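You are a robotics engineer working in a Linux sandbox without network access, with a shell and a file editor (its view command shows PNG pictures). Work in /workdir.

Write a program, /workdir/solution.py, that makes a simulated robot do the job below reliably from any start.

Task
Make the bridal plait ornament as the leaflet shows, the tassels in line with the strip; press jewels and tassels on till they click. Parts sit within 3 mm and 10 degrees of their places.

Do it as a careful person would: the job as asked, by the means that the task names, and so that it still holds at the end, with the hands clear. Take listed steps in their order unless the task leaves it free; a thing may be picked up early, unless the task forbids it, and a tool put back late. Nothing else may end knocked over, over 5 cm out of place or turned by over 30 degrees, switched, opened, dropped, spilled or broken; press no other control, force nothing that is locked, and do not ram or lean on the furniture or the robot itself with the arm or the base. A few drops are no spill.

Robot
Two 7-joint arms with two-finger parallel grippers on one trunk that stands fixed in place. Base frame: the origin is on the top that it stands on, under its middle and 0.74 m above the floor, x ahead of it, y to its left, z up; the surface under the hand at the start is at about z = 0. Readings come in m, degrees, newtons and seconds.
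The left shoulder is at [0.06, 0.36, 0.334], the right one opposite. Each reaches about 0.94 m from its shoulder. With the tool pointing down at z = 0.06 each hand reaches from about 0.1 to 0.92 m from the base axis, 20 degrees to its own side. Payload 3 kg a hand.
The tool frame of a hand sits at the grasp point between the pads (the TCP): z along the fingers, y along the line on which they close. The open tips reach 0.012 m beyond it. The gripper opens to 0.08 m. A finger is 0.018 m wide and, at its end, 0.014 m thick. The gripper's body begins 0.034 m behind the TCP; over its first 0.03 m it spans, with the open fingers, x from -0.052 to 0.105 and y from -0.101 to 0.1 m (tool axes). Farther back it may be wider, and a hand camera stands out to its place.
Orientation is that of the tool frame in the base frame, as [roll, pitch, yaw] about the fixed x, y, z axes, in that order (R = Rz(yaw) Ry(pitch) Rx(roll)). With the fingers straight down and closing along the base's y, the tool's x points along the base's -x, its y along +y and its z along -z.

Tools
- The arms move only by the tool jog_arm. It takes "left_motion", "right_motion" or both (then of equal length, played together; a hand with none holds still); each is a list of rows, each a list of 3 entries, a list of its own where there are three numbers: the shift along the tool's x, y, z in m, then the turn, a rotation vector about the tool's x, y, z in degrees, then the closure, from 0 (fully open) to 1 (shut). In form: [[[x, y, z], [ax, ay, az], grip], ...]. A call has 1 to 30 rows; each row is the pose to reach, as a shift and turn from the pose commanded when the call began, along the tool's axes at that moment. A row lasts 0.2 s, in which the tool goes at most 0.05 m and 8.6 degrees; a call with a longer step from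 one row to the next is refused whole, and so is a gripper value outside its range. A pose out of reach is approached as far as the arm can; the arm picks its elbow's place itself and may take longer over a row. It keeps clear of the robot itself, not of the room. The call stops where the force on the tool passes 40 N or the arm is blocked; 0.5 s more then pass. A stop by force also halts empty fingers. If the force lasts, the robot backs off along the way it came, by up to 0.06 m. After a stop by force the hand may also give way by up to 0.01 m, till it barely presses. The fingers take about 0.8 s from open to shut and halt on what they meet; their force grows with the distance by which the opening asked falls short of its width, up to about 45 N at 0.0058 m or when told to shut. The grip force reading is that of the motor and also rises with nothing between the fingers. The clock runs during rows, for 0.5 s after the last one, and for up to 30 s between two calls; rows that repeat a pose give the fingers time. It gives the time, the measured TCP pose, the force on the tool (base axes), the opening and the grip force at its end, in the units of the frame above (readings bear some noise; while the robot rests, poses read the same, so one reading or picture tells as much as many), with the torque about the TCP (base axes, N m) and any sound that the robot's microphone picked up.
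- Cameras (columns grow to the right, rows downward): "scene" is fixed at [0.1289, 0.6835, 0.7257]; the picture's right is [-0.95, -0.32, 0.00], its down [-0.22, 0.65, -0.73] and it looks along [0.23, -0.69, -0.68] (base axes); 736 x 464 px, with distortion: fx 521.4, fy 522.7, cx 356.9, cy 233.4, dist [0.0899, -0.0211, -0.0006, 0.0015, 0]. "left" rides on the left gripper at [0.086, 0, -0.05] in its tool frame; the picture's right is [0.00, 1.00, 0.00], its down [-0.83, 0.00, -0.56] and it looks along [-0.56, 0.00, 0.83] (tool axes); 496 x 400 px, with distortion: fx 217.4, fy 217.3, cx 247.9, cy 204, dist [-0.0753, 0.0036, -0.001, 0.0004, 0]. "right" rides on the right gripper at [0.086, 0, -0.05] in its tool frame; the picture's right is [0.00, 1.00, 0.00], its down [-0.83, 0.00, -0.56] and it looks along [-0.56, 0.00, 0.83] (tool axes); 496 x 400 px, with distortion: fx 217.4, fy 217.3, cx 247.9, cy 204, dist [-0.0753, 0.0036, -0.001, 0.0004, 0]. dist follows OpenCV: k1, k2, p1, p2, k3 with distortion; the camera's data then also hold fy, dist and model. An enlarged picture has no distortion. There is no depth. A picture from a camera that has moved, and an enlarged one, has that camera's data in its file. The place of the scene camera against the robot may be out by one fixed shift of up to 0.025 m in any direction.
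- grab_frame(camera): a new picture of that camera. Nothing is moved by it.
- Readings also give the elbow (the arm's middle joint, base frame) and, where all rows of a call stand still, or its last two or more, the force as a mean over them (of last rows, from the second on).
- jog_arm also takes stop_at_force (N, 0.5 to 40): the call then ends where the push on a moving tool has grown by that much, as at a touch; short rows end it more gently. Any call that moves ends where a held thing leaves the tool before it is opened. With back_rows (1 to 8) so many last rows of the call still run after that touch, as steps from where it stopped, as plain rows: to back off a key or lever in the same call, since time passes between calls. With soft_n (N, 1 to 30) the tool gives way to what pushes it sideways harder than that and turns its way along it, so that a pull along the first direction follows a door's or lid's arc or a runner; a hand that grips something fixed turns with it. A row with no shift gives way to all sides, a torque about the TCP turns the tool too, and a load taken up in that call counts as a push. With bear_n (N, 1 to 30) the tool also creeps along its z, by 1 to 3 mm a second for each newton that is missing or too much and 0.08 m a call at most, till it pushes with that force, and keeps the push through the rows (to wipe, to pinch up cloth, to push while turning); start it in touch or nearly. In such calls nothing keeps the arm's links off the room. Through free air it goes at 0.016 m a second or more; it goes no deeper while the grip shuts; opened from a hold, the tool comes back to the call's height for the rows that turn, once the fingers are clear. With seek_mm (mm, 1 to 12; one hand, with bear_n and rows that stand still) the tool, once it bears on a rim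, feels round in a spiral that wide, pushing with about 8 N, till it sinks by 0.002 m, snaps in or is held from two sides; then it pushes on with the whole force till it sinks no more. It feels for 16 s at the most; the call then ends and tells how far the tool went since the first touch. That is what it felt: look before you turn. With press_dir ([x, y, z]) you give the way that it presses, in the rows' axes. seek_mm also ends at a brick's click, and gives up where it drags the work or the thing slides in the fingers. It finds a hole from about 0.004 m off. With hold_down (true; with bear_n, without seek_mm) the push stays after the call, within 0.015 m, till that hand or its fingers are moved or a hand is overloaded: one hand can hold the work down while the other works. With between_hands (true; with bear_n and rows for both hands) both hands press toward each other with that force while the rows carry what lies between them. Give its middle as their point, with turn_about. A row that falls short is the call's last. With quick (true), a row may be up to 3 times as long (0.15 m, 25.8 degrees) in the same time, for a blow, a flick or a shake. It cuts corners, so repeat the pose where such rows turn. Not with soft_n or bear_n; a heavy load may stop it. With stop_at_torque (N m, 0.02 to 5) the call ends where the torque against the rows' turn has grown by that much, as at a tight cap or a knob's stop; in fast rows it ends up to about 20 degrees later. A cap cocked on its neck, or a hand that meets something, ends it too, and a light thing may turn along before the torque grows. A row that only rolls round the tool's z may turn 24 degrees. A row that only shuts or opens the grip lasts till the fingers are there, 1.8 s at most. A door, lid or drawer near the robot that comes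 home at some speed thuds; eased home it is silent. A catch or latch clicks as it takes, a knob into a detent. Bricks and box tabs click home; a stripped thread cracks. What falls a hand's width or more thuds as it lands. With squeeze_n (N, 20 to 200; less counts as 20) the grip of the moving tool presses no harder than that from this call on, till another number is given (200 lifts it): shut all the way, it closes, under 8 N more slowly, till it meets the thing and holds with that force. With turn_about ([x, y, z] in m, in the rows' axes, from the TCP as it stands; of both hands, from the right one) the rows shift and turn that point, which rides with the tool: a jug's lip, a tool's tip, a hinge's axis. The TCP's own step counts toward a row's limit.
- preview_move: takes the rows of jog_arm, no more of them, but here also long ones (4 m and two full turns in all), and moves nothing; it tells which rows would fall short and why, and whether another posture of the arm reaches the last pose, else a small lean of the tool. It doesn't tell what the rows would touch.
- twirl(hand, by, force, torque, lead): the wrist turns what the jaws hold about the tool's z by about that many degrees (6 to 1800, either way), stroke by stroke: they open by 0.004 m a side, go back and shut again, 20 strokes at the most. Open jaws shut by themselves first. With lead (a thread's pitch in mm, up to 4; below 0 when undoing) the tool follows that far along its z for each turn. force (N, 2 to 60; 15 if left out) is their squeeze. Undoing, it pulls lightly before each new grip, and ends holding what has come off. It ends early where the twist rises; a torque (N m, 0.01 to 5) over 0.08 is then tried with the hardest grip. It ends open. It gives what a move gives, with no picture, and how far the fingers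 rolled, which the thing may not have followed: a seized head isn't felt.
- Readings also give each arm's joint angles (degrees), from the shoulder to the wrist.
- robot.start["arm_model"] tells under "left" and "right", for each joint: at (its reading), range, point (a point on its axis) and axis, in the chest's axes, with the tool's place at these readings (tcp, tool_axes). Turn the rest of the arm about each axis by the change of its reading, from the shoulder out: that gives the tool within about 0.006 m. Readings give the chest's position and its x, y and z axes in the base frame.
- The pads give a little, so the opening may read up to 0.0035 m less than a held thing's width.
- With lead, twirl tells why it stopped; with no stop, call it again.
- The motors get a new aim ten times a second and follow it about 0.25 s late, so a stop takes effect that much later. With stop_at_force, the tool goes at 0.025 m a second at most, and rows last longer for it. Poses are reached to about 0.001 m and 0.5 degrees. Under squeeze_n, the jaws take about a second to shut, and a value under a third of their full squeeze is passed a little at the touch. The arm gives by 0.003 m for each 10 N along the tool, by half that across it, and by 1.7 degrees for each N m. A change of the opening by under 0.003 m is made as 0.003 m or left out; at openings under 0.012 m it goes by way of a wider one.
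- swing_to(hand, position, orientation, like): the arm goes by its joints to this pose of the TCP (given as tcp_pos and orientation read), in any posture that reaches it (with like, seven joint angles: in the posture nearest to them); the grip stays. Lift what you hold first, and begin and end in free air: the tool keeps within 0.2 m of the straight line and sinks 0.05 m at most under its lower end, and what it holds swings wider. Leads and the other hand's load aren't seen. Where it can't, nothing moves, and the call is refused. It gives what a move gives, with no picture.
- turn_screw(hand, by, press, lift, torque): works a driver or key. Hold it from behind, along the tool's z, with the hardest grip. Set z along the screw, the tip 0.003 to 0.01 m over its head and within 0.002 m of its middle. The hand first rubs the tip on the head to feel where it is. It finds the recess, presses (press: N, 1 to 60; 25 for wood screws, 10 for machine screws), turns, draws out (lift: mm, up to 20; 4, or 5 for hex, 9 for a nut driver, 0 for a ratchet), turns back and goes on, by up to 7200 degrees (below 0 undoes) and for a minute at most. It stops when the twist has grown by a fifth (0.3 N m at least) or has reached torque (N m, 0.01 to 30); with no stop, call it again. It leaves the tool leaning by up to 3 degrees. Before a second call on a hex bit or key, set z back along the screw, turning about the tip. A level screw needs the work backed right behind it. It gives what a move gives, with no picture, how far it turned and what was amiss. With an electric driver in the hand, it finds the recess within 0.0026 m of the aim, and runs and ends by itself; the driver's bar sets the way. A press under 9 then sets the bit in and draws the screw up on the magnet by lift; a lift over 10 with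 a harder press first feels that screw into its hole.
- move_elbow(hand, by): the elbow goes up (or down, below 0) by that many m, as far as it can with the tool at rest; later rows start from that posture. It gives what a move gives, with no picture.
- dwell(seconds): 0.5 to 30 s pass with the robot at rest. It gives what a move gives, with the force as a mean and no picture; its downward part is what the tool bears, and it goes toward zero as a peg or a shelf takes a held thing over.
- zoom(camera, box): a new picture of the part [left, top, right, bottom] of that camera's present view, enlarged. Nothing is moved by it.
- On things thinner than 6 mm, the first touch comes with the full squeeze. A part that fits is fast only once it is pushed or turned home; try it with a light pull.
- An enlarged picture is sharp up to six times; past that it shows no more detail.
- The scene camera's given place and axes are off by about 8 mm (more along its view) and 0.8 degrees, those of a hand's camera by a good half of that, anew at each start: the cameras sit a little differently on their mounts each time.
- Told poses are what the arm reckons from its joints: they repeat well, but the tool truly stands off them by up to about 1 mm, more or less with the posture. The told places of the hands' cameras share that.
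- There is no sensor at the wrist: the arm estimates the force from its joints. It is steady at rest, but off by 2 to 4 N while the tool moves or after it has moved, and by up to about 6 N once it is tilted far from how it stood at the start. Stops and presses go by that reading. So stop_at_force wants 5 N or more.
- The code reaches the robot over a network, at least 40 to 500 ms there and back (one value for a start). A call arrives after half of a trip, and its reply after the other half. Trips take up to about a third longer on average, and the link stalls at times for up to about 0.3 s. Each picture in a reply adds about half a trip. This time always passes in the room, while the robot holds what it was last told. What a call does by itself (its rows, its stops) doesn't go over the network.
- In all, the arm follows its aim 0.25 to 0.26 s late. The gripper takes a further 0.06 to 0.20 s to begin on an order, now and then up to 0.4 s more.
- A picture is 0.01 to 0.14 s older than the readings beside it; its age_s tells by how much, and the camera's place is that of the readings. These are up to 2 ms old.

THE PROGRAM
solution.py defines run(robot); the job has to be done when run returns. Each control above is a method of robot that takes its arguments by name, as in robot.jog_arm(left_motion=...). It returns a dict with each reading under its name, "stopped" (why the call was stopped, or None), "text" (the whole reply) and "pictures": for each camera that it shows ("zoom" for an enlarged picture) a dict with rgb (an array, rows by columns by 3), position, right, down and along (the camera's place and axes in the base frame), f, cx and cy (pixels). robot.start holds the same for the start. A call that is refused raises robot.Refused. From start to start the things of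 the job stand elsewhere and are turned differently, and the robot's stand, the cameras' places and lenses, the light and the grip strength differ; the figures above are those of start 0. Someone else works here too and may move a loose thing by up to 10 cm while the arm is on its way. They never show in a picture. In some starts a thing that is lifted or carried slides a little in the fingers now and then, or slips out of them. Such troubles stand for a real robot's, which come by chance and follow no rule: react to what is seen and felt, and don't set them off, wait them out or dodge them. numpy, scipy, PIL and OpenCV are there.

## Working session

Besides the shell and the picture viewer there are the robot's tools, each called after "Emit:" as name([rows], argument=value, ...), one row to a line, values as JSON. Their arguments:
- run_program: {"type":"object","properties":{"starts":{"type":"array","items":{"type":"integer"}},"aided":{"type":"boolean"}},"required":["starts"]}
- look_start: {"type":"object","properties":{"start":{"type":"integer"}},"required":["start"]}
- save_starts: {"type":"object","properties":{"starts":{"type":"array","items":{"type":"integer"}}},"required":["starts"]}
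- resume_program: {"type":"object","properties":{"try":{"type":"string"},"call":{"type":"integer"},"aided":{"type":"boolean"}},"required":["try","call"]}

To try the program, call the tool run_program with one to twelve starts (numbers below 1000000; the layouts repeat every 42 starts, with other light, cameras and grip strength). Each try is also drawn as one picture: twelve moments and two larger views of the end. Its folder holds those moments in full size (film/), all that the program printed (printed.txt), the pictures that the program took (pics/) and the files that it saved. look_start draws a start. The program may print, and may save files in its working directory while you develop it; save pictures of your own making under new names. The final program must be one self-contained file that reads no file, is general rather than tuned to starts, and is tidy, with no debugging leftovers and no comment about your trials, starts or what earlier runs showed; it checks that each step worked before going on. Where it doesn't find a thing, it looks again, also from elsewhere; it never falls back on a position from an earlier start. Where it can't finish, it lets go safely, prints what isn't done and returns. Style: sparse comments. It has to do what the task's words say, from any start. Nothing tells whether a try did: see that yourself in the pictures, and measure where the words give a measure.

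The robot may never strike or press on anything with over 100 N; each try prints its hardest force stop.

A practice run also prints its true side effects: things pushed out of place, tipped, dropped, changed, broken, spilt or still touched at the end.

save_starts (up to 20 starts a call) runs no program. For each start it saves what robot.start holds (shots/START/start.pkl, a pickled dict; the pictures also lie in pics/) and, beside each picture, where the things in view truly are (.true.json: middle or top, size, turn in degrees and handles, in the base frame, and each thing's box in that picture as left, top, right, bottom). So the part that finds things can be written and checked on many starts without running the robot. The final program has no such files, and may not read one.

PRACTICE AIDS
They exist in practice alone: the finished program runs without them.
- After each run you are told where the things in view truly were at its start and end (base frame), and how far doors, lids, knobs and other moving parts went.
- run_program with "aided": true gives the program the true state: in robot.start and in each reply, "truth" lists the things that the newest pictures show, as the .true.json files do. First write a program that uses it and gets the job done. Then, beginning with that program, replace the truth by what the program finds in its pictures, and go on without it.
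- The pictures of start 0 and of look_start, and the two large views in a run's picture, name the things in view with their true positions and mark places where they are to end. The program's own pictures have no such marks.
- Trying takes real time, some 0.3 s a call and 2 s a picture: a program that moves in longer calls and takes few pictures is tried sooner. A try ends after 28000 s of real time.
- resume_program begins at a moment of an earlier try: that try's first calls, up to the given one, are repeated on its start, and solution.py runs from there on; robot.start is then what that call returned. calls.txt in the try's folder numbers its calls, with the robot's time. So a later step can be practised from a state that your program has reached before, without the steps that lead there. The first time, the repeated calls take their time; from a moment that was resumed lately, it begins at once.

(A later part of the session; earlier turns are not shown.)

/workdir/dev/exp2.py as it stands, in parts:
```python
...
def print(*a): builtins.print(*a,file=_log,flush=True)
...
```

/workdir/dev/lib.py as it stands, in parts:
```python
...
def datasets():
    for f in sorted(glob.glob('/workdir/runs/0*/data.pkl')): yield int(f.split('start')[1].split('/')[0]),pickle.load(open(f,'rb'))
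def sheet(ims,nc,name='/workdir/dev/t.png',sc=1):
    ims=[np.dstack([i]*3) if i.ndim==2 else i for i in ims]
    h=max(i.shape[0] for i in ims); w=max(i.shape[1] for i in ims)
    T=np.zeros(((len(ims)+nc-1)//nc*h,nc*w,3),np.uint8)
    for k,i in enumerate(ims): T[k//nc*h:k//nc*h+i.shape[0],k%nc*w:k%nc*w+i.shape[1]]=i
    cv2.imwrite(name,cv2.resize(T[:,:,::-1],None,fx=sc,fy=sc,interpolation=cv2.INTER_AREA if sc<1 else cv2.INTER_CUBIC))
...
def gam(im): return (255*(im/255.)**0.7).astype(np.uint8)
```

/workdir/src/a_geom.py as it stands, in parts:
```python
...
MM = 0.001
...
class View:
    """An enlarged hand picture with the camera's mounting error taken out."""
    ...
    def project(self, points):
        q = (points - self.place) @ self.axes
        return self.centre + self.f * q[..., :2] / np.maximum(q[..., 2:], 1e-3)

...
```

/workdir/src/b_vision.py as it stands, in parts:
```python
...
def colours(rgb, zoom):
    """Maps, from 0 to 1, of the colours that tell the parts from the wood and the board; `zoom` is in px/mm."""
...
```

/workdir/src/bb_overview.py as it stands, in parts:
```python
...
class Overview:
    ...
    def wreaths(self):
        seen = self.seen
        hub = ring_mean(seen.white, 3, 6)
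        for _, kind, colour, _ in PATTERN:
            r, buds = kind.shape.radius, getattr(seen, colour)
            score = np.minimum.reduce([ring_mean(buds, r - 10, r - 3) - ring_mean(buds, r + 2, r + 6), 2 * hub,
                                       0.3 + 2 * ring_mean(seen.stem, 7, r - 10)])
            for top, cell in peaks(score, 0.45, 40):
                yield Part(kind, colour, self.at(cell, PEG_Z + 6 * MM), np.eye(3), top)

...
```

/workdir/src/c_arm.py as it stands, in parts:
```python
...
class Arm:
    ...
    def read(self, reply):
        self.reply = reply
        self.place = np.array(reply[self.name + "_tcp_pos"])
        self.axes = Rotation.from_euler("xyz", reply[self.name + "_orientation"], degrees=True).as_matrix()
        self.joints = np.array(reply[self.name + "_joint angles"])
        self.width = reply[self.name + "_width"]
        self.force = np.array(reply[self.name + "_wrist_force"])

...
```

View /workdir/dev/t.png

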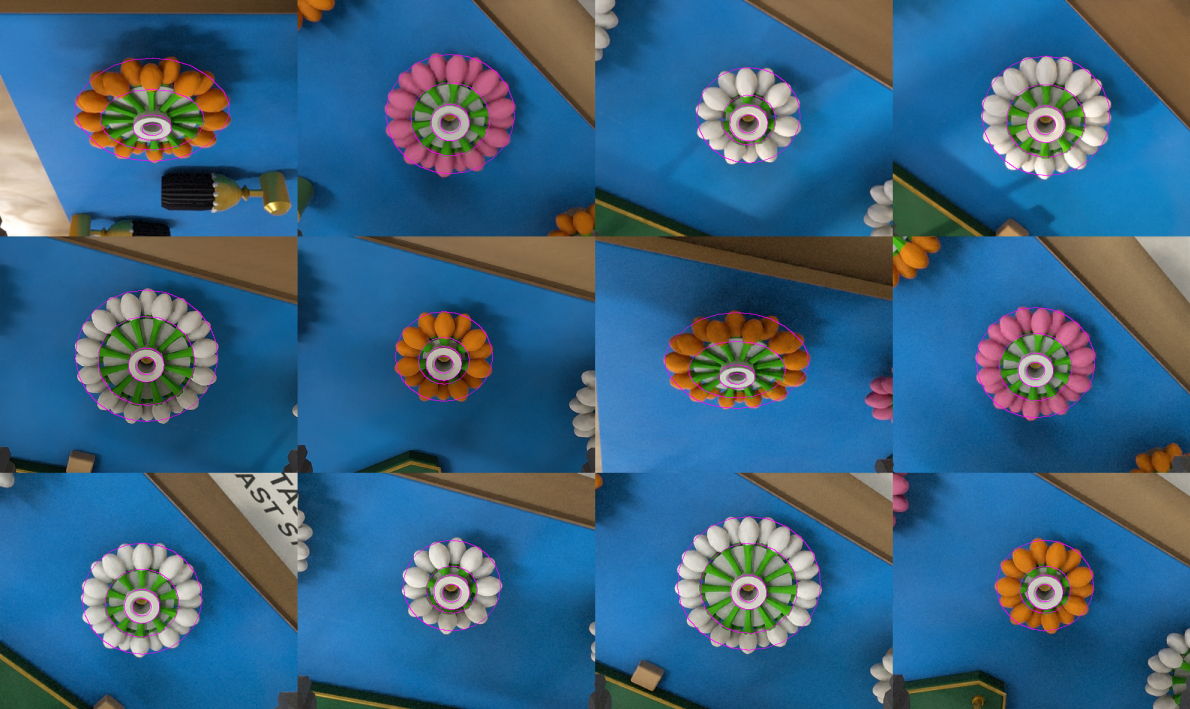

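```bash
cd /workdir && sed -i 's/r, buds = kind.shape.radius, /r, buds = kind.shape.radius \/ MM, /' src/bb_overview.py && sed -i 's/\[((p-D\[.X0.\])\[:2\]\*1000,round(h,1)) for p,h in O.strips()\]/*[np.r_[(p-D["X0"])[:2]*1000,h].round() for p,h in O.strips()]/' dev/ov1.py && python dev/ov1.py
```

```text
6 left [-5. -1. 90.] 6 right [ 3. -1. 90.] 4.8
   FALSE tassel None [ 0.57 -0.13  0.02] 0.96
   FALSE jewel None [ 0.15 -0.21  0.01] 0.89
   FALSE jewel None [ 0.3  -0.01  0.01] 0.84
   FALSE jewel None [0.57 0.1  0.01] 0.81
   FALSE jewel None [0.21 0.53 0.01] 0.8
   FALSE jewel None [0.27 0.12 0.01] 0.8
   FALSE jewel None [0.29 0.09 0.01] 0.79
   FALSE jewel None [0.23 0.53 0.01] 0.78
   FALSE jewel None [0.24 0.51 0.01] 0.74
   FALSE jewel None [0.25 0.53 0.01] 0.73
   FALSE jewel None [0.3  0.16 0.01] 0.69
   FALSE jewel None [0.29 0.07 0.01] 0.69
   FALSE tassel None [ 0.57 -0.04  0.02] 0.67
   FALSE jewel None [0.22 0.56 0.01] 0.64
   FALSE jewel None [0.32 0.   0.01] 0.63
   FALSE jewel None [0.3  0.04 0.01] 0.63
   FALSE jewel None [0.3  0.   0.01] 0.61
   FALSE jewel None [0.29 0.1  0.01] 0.61
   FALSE jewel None [0.26 0.52 0.01] 0.59
   FALSE jewel None [ 0.31 -0.11  0.01] 0.59
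   FALSE jewel green [0.4  0.04 0.01] 0.58
   FALSE jewel None [ 0.32 -0.07  0.01] 0.58
   FALSE jewel None [0.32 0.46 0.01] 0.57
   FALSE jewel None [0.24 0.49 0.01] 0.57
   FALSE jewel green [0.41 0.05 0.01] 0.56
   FALSE jewel green [0.39 0.05 0.01] 0.56
   FALSE jewel green [0.5  0.21 0.01] 0.56
   jN:0.99/1 jg:0.91/2 jg:0.93/4 jr:0.90/1 jr:0.92/1 jr:0.96/2 tN:0.97/1 tN:0.98/5 tN:1.00/5 wo0:0.67/1 wo0:0.78/1 wp0:0.76/1 ww0:0.75/0 ww0:0.83/2 ww9:0.89/1
9 left [ 7. -4. 90.] 9 right [ 1. -2. 90.] 4.3
   FALSE jewel None [ 0.17 -0.21  0.01] 0.84
   FALSE jewel None [0.27 0.58 0.01] 0.79
   FALSE jewel None [0.28 0.59 0.01] 0.79
   FALSE jewel None [0.27 0.62 0.01] 0.77
   FALSE jewel None [0.36 0.2  0.01] 0.74
   FALSE jewel None [0.38 0.49 0.01] 0.73
   FALSE jewel None [0.38 0.18 0.01] 0.7
   FALSE jewel None [0.31 0.59 0.01] 0.67
   FALSE jewel None [0.29 0.56 0.01] 0.67
   FALSE jewel None [0.43 0.46 0.01] 0.67
   FALSE jewel None [0.32 0.57 0.01] 0.63
   FALSE jewel None [0.43 0.48 0.01] 0.61
   FALSE jewel None [0.4  0.47 0.01] 0.6
   FALSE jewel None [ 0.36 -0.19  0.01] 0.58
   FALSE jewel None [0.46 0.27 0.01] 0.58
   FALSE jewel None [0.46 0.51 0.01] 0.56
   FALSE jewel None [0.38 0.52 0.01] 0.56
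   FALSE jewel green [0.44 0.1  0.01] 0.56
   FALSE jewel None [ 0.35 -0.16  0.01] 0.56
   FALSE jewel green [ 0.47 -0.09  0.01] 0.56
   FALSE jewel None [0.23 0.25 0.01] 0.56
   jN:0.86/6 jg:0.89/3 jg:0.89/3 jg:0.98/1 jr:0.88/10 jr:0.94/2 tN:0.97/1 tN:0.99/2 tN:1.00/3 wo0:0.63/2 wo0:0.76/2 wp0:0.73/2 ww0:0.74/2 ww0:0.78/2 ww9:0.89/1
10 left [-1. -7. 90.] 10 right [ 1.  3. 90.] 6.9
   FALSE jewel None [0.29 0.59 0.01] 0.81
   FALSE jewel None [0.27 0.58 0.01] 0.8
   FALSE jewel None [0.36 0.21 0.01] 0.73
   FALSE jewel None [ 0.38 -0.04  0.01] 0.72
   FALSE jewel None [0.29 0.56 0.01] 0.72
   FALSE jewel None [0.27 0.62 0.01] 0.7
   FALSE jewel None [0.31 0.59 0.01] 0.69
   FALSE jewel None [0.36 0.04 0.01] 0.68
   FALSE jewel None [0.38 0.49 0.01] 0.64
   FALSE jewel None [ 0.38 -0.02  0.01] 0.63
   FALSE jewel None [ 0.35 -0.02  0.01] 0.62
   FALSE jewel green [0.56 0.1  0.01] 0.62
   FALSE jewel None [0.32 0.57 0.01] 0.62
   FALSE jewel None [0.35 0.14 0.01] 0.61
   FALSE jewel None [0.38 0.18 0.01] 0.61
   FALSE jewel None [0.4  0.47 0.01] 0.59
   FALSE jewel green [0.45 0.11 0.01] 0.59
   FALSE jewel None [0.34 0.56 0.01] 0.59
   FALSE jewel None [0.37 0.05 0.01] 0.57
   FALSE jewel None [0.29 0.54 0.01] 0.57
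   FALSE jewel green [0.46 0.34 0.01] 0.56
   FALSE jewel green [0.45 0.09 0.01] 0.55
   FALSE jewel None [0.43 0.49 0.01] 0.55
   FALSE jewel None [ 0.33 -0.12  0.01] 0.55
   jN:0.99/3 jg:0.81/7 jg:0.95/2 jr:0.85/2 jr:0.86/2 jr:0.96/3 tN:0.97/2 tN:0.98/4 tN:0.99/5 wo0:0.64/3 wo0:0.77/2 wp0:0.73/2 ww0:0.73/3 ww0:0.79/2 ww9:0.93/2
15 left 15 right [ 3.  5. 90.] 3.9
   FALSE tassel None [0.51 0.56 0.02] 0.99
   FALSE jewel None [0.29 0.35 0.01] 0.83
   FALSE jewel green [ 0.32 -0.03  0.01] 0.83
   FALSE jewel None [0.27 0.36 0.01] 0.82
   FALSE jewel None [ 0.35 -0.    0.01] 0.81
   FALSE jewel None [0.27 0.4  0.01] 0.77
   FALSE jewel None [0.34 0.57 0.01] 0.77
   FALSE jewel None [0.36 0.62 0.01] 0.76
   FALSE jewel None [0.29 0.37 0.01] 0.75
   FALSE jewel None [0.45 0.64 0.01] 0.75
   FALSE jewel None [0.27 0.41 0.01] 0.72
   FALSE jewel None [0.28 0.33 0.01] 0.71
   FALSE jewel None [ 0.38 -0.03  0.01] 0.67
   FALSE jewel None [ 0.33 -0.02  0.01] 0.63
   FALSE jewel None [0.37 0.34 0.01] 0.6
   FALSE jewel None [0.33 0.53 0.01] 0.6
   FALSE jewel green [0.46 0.15 0.01] 0.59
   FALSE jewel None [ 0.35 -0.13  0.01] 0.57
   FALSE jewel None [0.36 0.6  0.01] 0.56
   jg:0.88/1 jg:0.90/2 jg:0.95/5 jr:0.89/3 jr:0.93/3 jr:0.95/1 tN:0.99/3 tN:1.00/2 tN:1.00/4 wo0:0.64/3 wp0:0.74/1 ww0:0.64/0 ww0:0.73/1 ww0:0.85/1
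   MISSED {'name': 'small bud wreath', 'centre': [0.448, -0.028, 0.028], 'size': [0.039, 0.039, 0.012], 'yaw': 65.0, 'tilt': 0, 'foot_top_z': [0.022, 0.034]}
18 left [-2.  3. 89.] 18 right [ 2. -3. 90.] 6.1
   FALSE jewel None [0.26 0.58 0.01] 0.78
   FALSE jewel None [0.36 0.21 0.01] 0.75
   FALSE jewel None [0.28 0.59 0.01] 0.74
   FALSE jewel None [ 0.61 -0.1   0.01] 0.72
   FALSE jewel None [0.29 0.56 0.01] 0.67
   FALSE jewel None [0.38 0.18 0.01] 0.64
   FALSE jewel None [0.3  0.58 0.01] 0.63
   FALSE jewel None [0.26 0.61 0.01] 0.61
   FALSE jewel None [0.31 0.57 0.01] 0.6
   FALSE jewel green [0.44 0.1  0.01] 0.58
   FALSE jewel None [0.4  0.47 0.01] 0.56
   jN:0.63/14 jN:0.72/5 jN:0.92/3 jg:0.92/2 jr:0.90/2 jr:0.95/3 jr:0.97/13 tN:0.98/0 tN:0.98/6 tN:0.99/5 wo0:0.57/2 wo0:0.76/1 wp0:0.76/2 ww0:0.75/2 ww0:0.83/3 ww9:0.89/2
25 left 25 right [ 3.  7. 90.] 4.4
   FALSE tassel None [0.51 0.56 0.02] 0.99
   FALSE jewel None [0.27 0.36 0.01] 0.8
   FALSE jewel None [0.29 0.36 0.01] 0.78
   FALSE jewel None [0.27 0.4  0.01] 0.76
   FALSE jewel None [0.34 0.56 0.01] 0.76
   FALSE jewel None [0.36 0.62 0.01] 0.76
   FALSE jewel None [0.36 0.   0.01] 0.74
   FALSE jewel None [0.45 0.64 0.01] 0.74
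   FALSE jewel None [0.29 0.35 0.01] 0.73
   FALSE jewel None [ 0.38 -0.03  0.01] 0.69
   FALSE jewel None [0.27 0.34 0.01] 0.64
   FALSE jewel green [0.58 0.03 0.01] 0.62
   FALSE jewel None [0.27 0.42 0.01] 0.58
   FALSE jewel None [0.48 0.59 0.01] 0.58
   FALSE jewel green [0.44 0.15 0.01] 0.57
   FALSE jewel None [ 0.35 -0.13  0.01] 0.56
   jN:0.84/4 jN:0.87/2 jg:0.90/4 jr:0.91/3 jr:0.93/1 jr:0.96/14 tN:0.99/13 tN:1.00/3 tN:1.00/4 wo0:0.68/2 wo0:0.69/4 wp0:0.73/2 ww0:0.72/2 ww0:0.87/2 ww9:0.85/2
3 left [ 2. -9. 89.] 3 right [-2. -0. 90.] 5.0
   FALSE jewel None [0.27 0.58 0.01] 0.8
   FALSE jewel None [0.36 0.21 0.01] 0.77
   FALSE jewel None [0.28 0.59 0.01] 0.76
   FALSE jewel None [0.27 0.62 0.01] 0.69
   FALSE jewel None [0.38 0.18 0.01] 0.68
   FALSE jewel None [0.29 0.56 0.01] 0.67
   FALSE jewel None [0.3  0.59 0.01] 0.67
   FALSE jewel None [0.38 0.49 0.01] 0.66
   FALSE jewel None [0.32 0.57 0.01] 0.64
   FALSE jewel None [0.4  0.47 0.01] 0.61
   FALSE jewel green [0.57 0.04 0.01] 0.59
   FALSE jewel green [0.56 0.09 0.01] 0.59
   FALSE jewel None [0.2  0.21 0.01] 0.59
   FALSE jewel None [0.34 0.56 0.01] 0.58
   FALSE jewel None [0.26 0.65 0.01] 0.58
   FALSE jewel None [0.36 0.04 0.01] 0.58
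   FALSE jewel None [0.35 0.09 0.01] 0.57
   FALSE jewel None [0.35 0.14 0.01] 0.56
   FALSE jewel green [0.46 0.09 0.01] 0.56
   FALSE jewel green [0.44 0.1  0.01] 0.55
   jg:0.89/4 jg:0.92/4 jg:0.97/0 jr:0.60/3 jr:0.88/2 jr:0.97/5 tN:0.97/3 tN:0.99/6 tN:1.00/6 wo0:0.67/3 wo0:0.77/4 wp0:0.75/2 ww0:0.72/3 ww0:0.77/4 ww9:0.89/3
31 left 31 right [ 2. -0. 91.] 4.2
   FALSE tassel None [0.51 0.67 0.02] 0.98
   FALSE jewel None [0.5  0.45 0.01] 0.87
   FALSE jewel None [0.48 0.46 0.01] 0.87
   FALSE jewel None [0.27 0.5  0.01] 0.78
   FALSE jewel None [0.27 0.47 0.01] 0.76
   FALSE jewel None [0.47 0.26 0.01] 0.72
   FALSE jewel None [0.37 0.44 0.01] 0.72
   FALSE jewel None [0.47 0.44 0.01] 0.71
   FALSE jewel None [0.29 0.45 0.01] 0.68
   FALSE jewel None [0.31 0.48 0.01] 0.68
   FALSE jewel None [0.28 0.48 0.01] 0.65
   FALSE jewel None [0.36 0.11 0.01] 0.65
   FALSE jewel None [0.27 0.52 0.01] 0.65
   FALSE jewel None [0.37 0.42 0.01] 0.65
   FALSE jewel None [0.38 0.08 0.01] 0.63
   FALSE jewel None [0.38 0.39 0.01] 0.62
   FALSE jewel None [0.44 0.25 0.01] 0.61
   FALSE jewel green [0.56 0.03 0.01] 0.61
   FALSE jewel green [ 0.56 -0.01  0.01] 0.6
   FALSE jewel None [0.46 0.4  0.01] 0.59
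   FALSE jewel None [0.35 0.45 0.01] 0.58
   FALSE jewel None [0.25 0.52 0.01] 0.57
   FALSE jewel None [0.4  0.37 0.01] 0.57
   FALSE jewel None [0.46 0.24 0.01] 0.57
   FALSE jewel None [0.33 0.63 0.01] 0.56
   FALSE jewel None [0.52 0.64 0.01] 0.56
   jN:1.00/3 jN:1.00/3 jg:0.83/5 jr:0.89/2 jr:0.89/7 jr:0.95/4 tN:0.97/2 tN:0.99/7 tN:1.00/4 wo0:0.52/3 wo0:0.67/4 wp0:0.75/2 ww0:0.70/2 ww0:0.72/2 ww9:0.86/2
34 left 34 right [-7. -1. 90.] 4.3
   FALSE tassel None [0.5  0.66 0.02] 1.0
   FALSE jewel red [0.31 0.16 0.01] 0.92
   FALSE jewel None [0.32 0.07 0.01] 0.83
   FALSE jewel None [0.26 0.47 0.01] 0.76
   FALSE jewel None [0.35 0.11 0.01] 0.75
   FALSE jewel None [0.28 0.48 0.01] 0.72
   FALSE jewel None [0.38 0.08 0.01] 0.71
   FALSE jewel None [0.27 0.5  0.01] 0.67
   FALSE jewel None [0.29 0.45 0.01] 0.66
   FALSE jewel green [ 0.56 -0.03  0.01] 0.64
   FALSE jewel None [0.51 0.64 0.01] 0.64
   FALSE jewel None [0.44 0.25 0.01] 0.63
   FALSE jewel None [0.47 0.25 0.01] 0.61
   FALSE jewel green [ 0.56 -0.01  0.01] 0.61
   FALSE jewel green [ 0.45 -0.01  0.01] 0.58
   FALSE jewel None [0.38 0.39 0.01] 0.56
   jN:0.84/9 jg:0.96/1 jg:0.98/13 jg:0.98/7 jr:0.89/11 jr:0.97/3 tN:0.96/4 tN:0.99/4 tN:1.00/3 wo0:0.61/2 wo0:0.74/2 wp0:0.75/1 ww0:0.70/3 ww0:0.77/3 ww9:0.96/7
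37 left 37 right [ 1.  3. 90.] 4.6
   FALSE tassel None [0.5  0.66 0.02] 1.0
   FALSE jewel None [0.28 0.48 0.01] 0.81
   FALSE jewel None [0.26 0.47 0.01] 0.81
   FALSE jewel None [0.27 0.5  0.01] 0.78
   FALSE jewel None [0.29 0.46 0.01] 0.76
   FALSE jewel None [0.36 0.11 0.01] 0.69
   FALSE jewel None [0.3  0.47 0.01] 0.68
   FALSE jewel None [0.38 0.08 0.01] 0.68
   FALSE jewel None [0.29 0.44 0.01] 0.66
   FALSE jewel None [0.51 0.64 0.01] 0.66
   FALSE jewel None [0.45 0.24 0.01] 0.65
   FALSE jewel None [0.27 0.44 0.01] 0.6
   FALSE jewel None [0.38 0.39 0.01] 0.59
   FALSE jewel None [0.47 0.25 0.01] 0.59
   FALSE jewel None [0.32 0.08 0.01] 0.58
   FALSE jewel None [0.27 0.52 0.01] 0.56
   FALSE jewel None [0.4  0.37 0.01] 0.56
   FALSE jewel None [0.46 0.4  0.01] 0.56
   FALSE jewel None [0.43 0.38 0.01] 0.56
   FALSE jewel green [0.45 0.01 0.01] 0.55
   jN:1.00/0 jg:0.88/3 jg:0.97/3 jr:0.93/3 jr:0.94/6 jr:0.95/6 tN:0.97/4 tN:0.99/1 tN:0.99/3 wo0:0.67/3 wo0:0.70/2 wp0:0.76/1 ww0:0.66/3 ww0:0.72/2 ww9:0.90/3
```

View /workdir/dev/t.png

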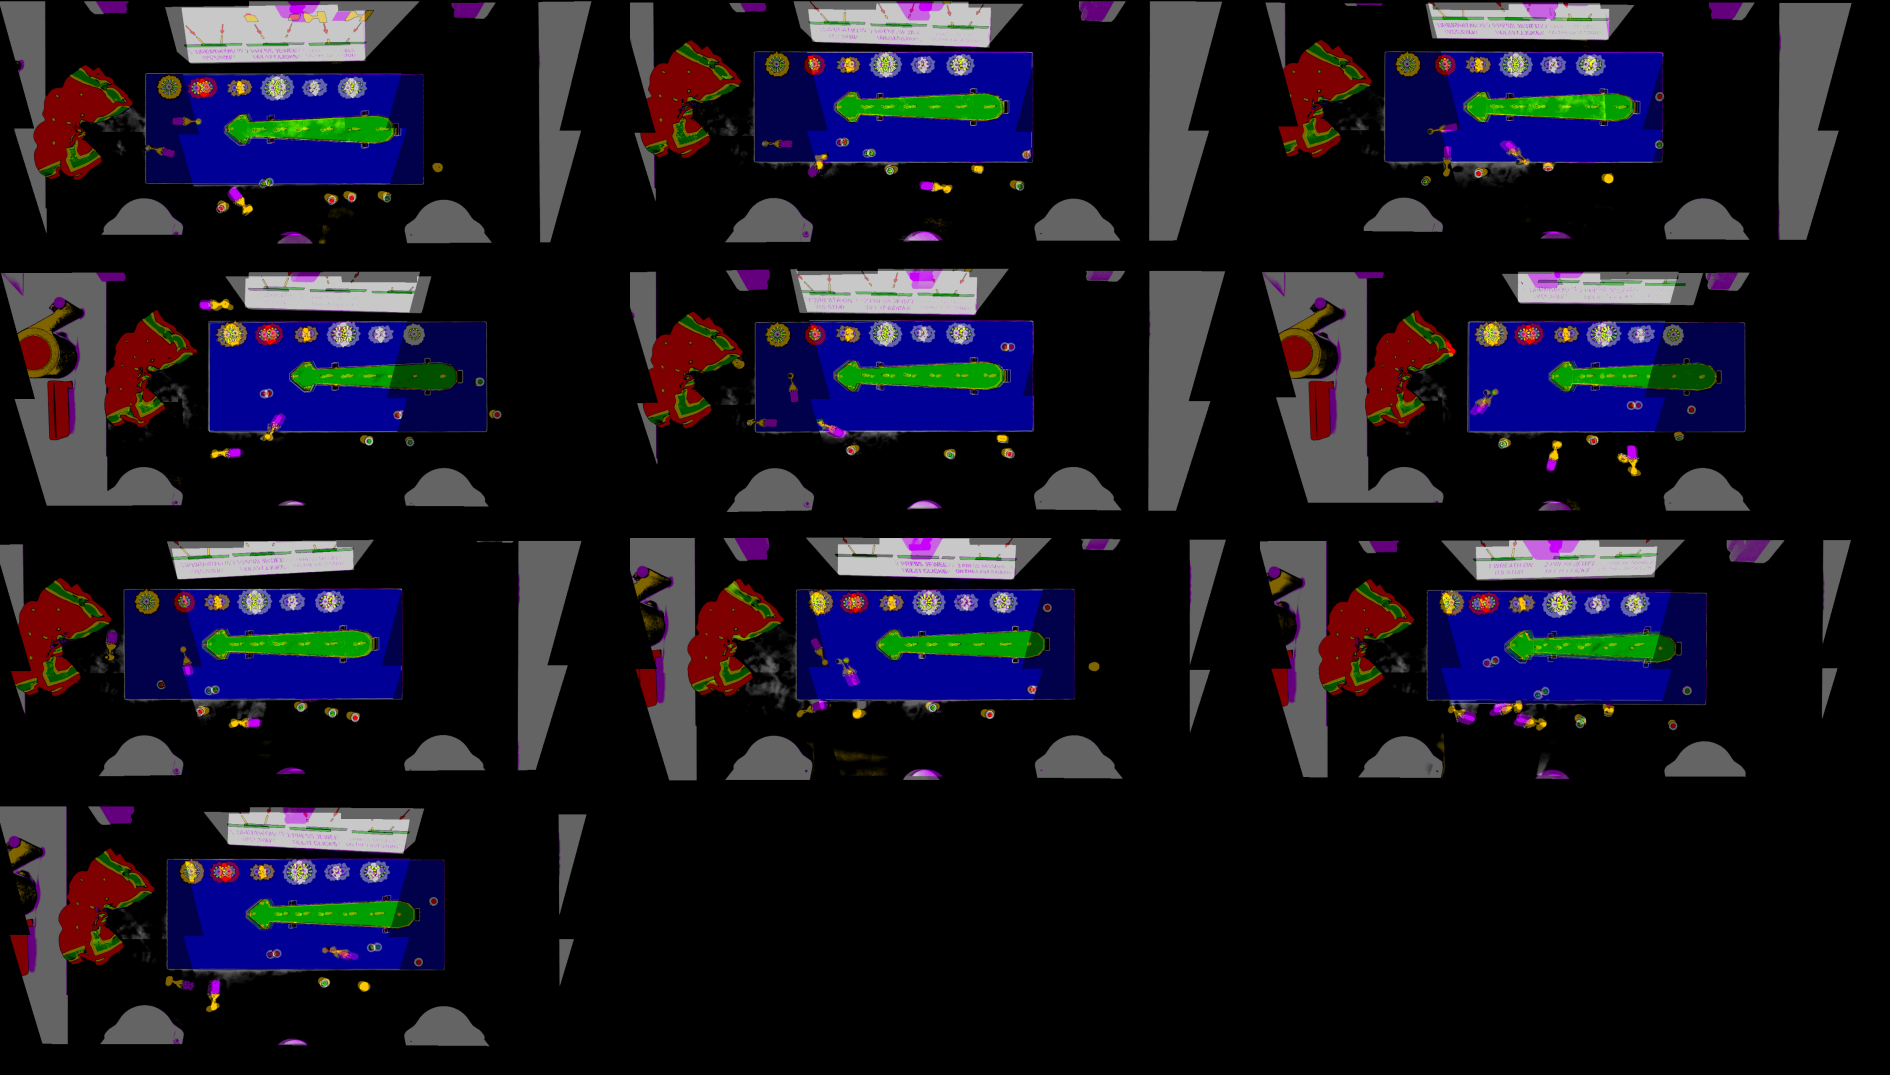

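```bash
cd /workdir && cat > dev/v3.py <<'E'
exec(open('/workdir/dev/lib.py').read())
M=pickle.load(open('/workdir/dev/mounts.pkl','rb')); ims=[]
for s,D in datasets():
    if s not in (9,10,18): continue
    for z in (0.012,0.019):
        X,Y=np.meshgrid(np.arange(-150,150.1,0.5),np.arange(-300,420,0.5),indexing='ij'); P=np.dstack([X*MM+D['X0'][0],Y*MM+D['X0'][1],0*X+z])
        out=np.zeros(P.shape,np.uint8); best=np.full(X.shape,9.)
        for arm,pic in D['survey']:
            v=View(pic,M[s,arm]); q=np.float32(v.project(P)); ok=(q[...,0]>0)&(q[...,1]>0)&(q[...,0]<v.rgb.shape[1]-1)&(q[...,1]<v.rgb.shape[0]-1)
            d=np.where(ok,np.linalg.norm(P-v.place,axis=2),9); m=d<best; best[m]=d[m]; out[m]=cv2.remap(v.rgb,q,None,cv2.INTER_LINEAR)[m]
        b=colours(out,2).blue>0.5
        if z<0.015: print(s,X[b.mean(1)>0.3,0][[0,-1]],Y[0,b.mean(0)>0.3][[0,-1]])
        elif s==9:
            for y in list(range(-200,-100,10))+list(range(-100,60,40))+list(range(70,200,8)): 
                c=X[:,0][(~b[:,(y+300)*2])&(abs(X[:,0])<55)]; print(y,c[[0,-1]] if len(c) else '',end='; ')
            print(Y[0][~b[300]&(abs(Y[0])<240)][[0,-1]]); sheet([gam(out[180:420,150:1050])],1)
E
python dev/v3.py
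```

```text
9 [-129.   131.5] [-269.   392.5]
-200 [-15.  16.]; -190 [-21.   22.5]; -180 [-28.  29.]; -170 [-30.5  31.5]; -160 [-33.   33.5]; -150 [-33.  34.]; -140 [-32.5  33.5]; -130 [-43.5  44. ]; -120 [-31.5  32.5]; -110 [-31.  32.]; -100 [-30.5  31.5]; -60 [-28.5  29.5]; -20 [-26.5  28. ]; 20 [-23.5  26. ]; 70 [-21.  24.]; 78 [-20.5  23.5]; 86 [-20.5  23.5]; 94 [-31.5  34. ]; 102 [-20.  23.]; 110 [-19.  22.]; 118 [-19.   21.5]; 126 [-18.  21.]; 134 [-18.   20.5]; 142 [-21.   24.5]; 150 [-34.5  37.5]; 158 [-35.  38.]; 166 [-34.   36.5]; 174 [-27.   29.5]; 182 [-20.5  23. ]; 190 [-13.5  16.5]; 198 [-6.5  9. ]; [-210.5  198. ]
10 [-128.5  131.5] [-268.5  391. ]
18 [-130.   131.5] [-268.5  390. ]
```

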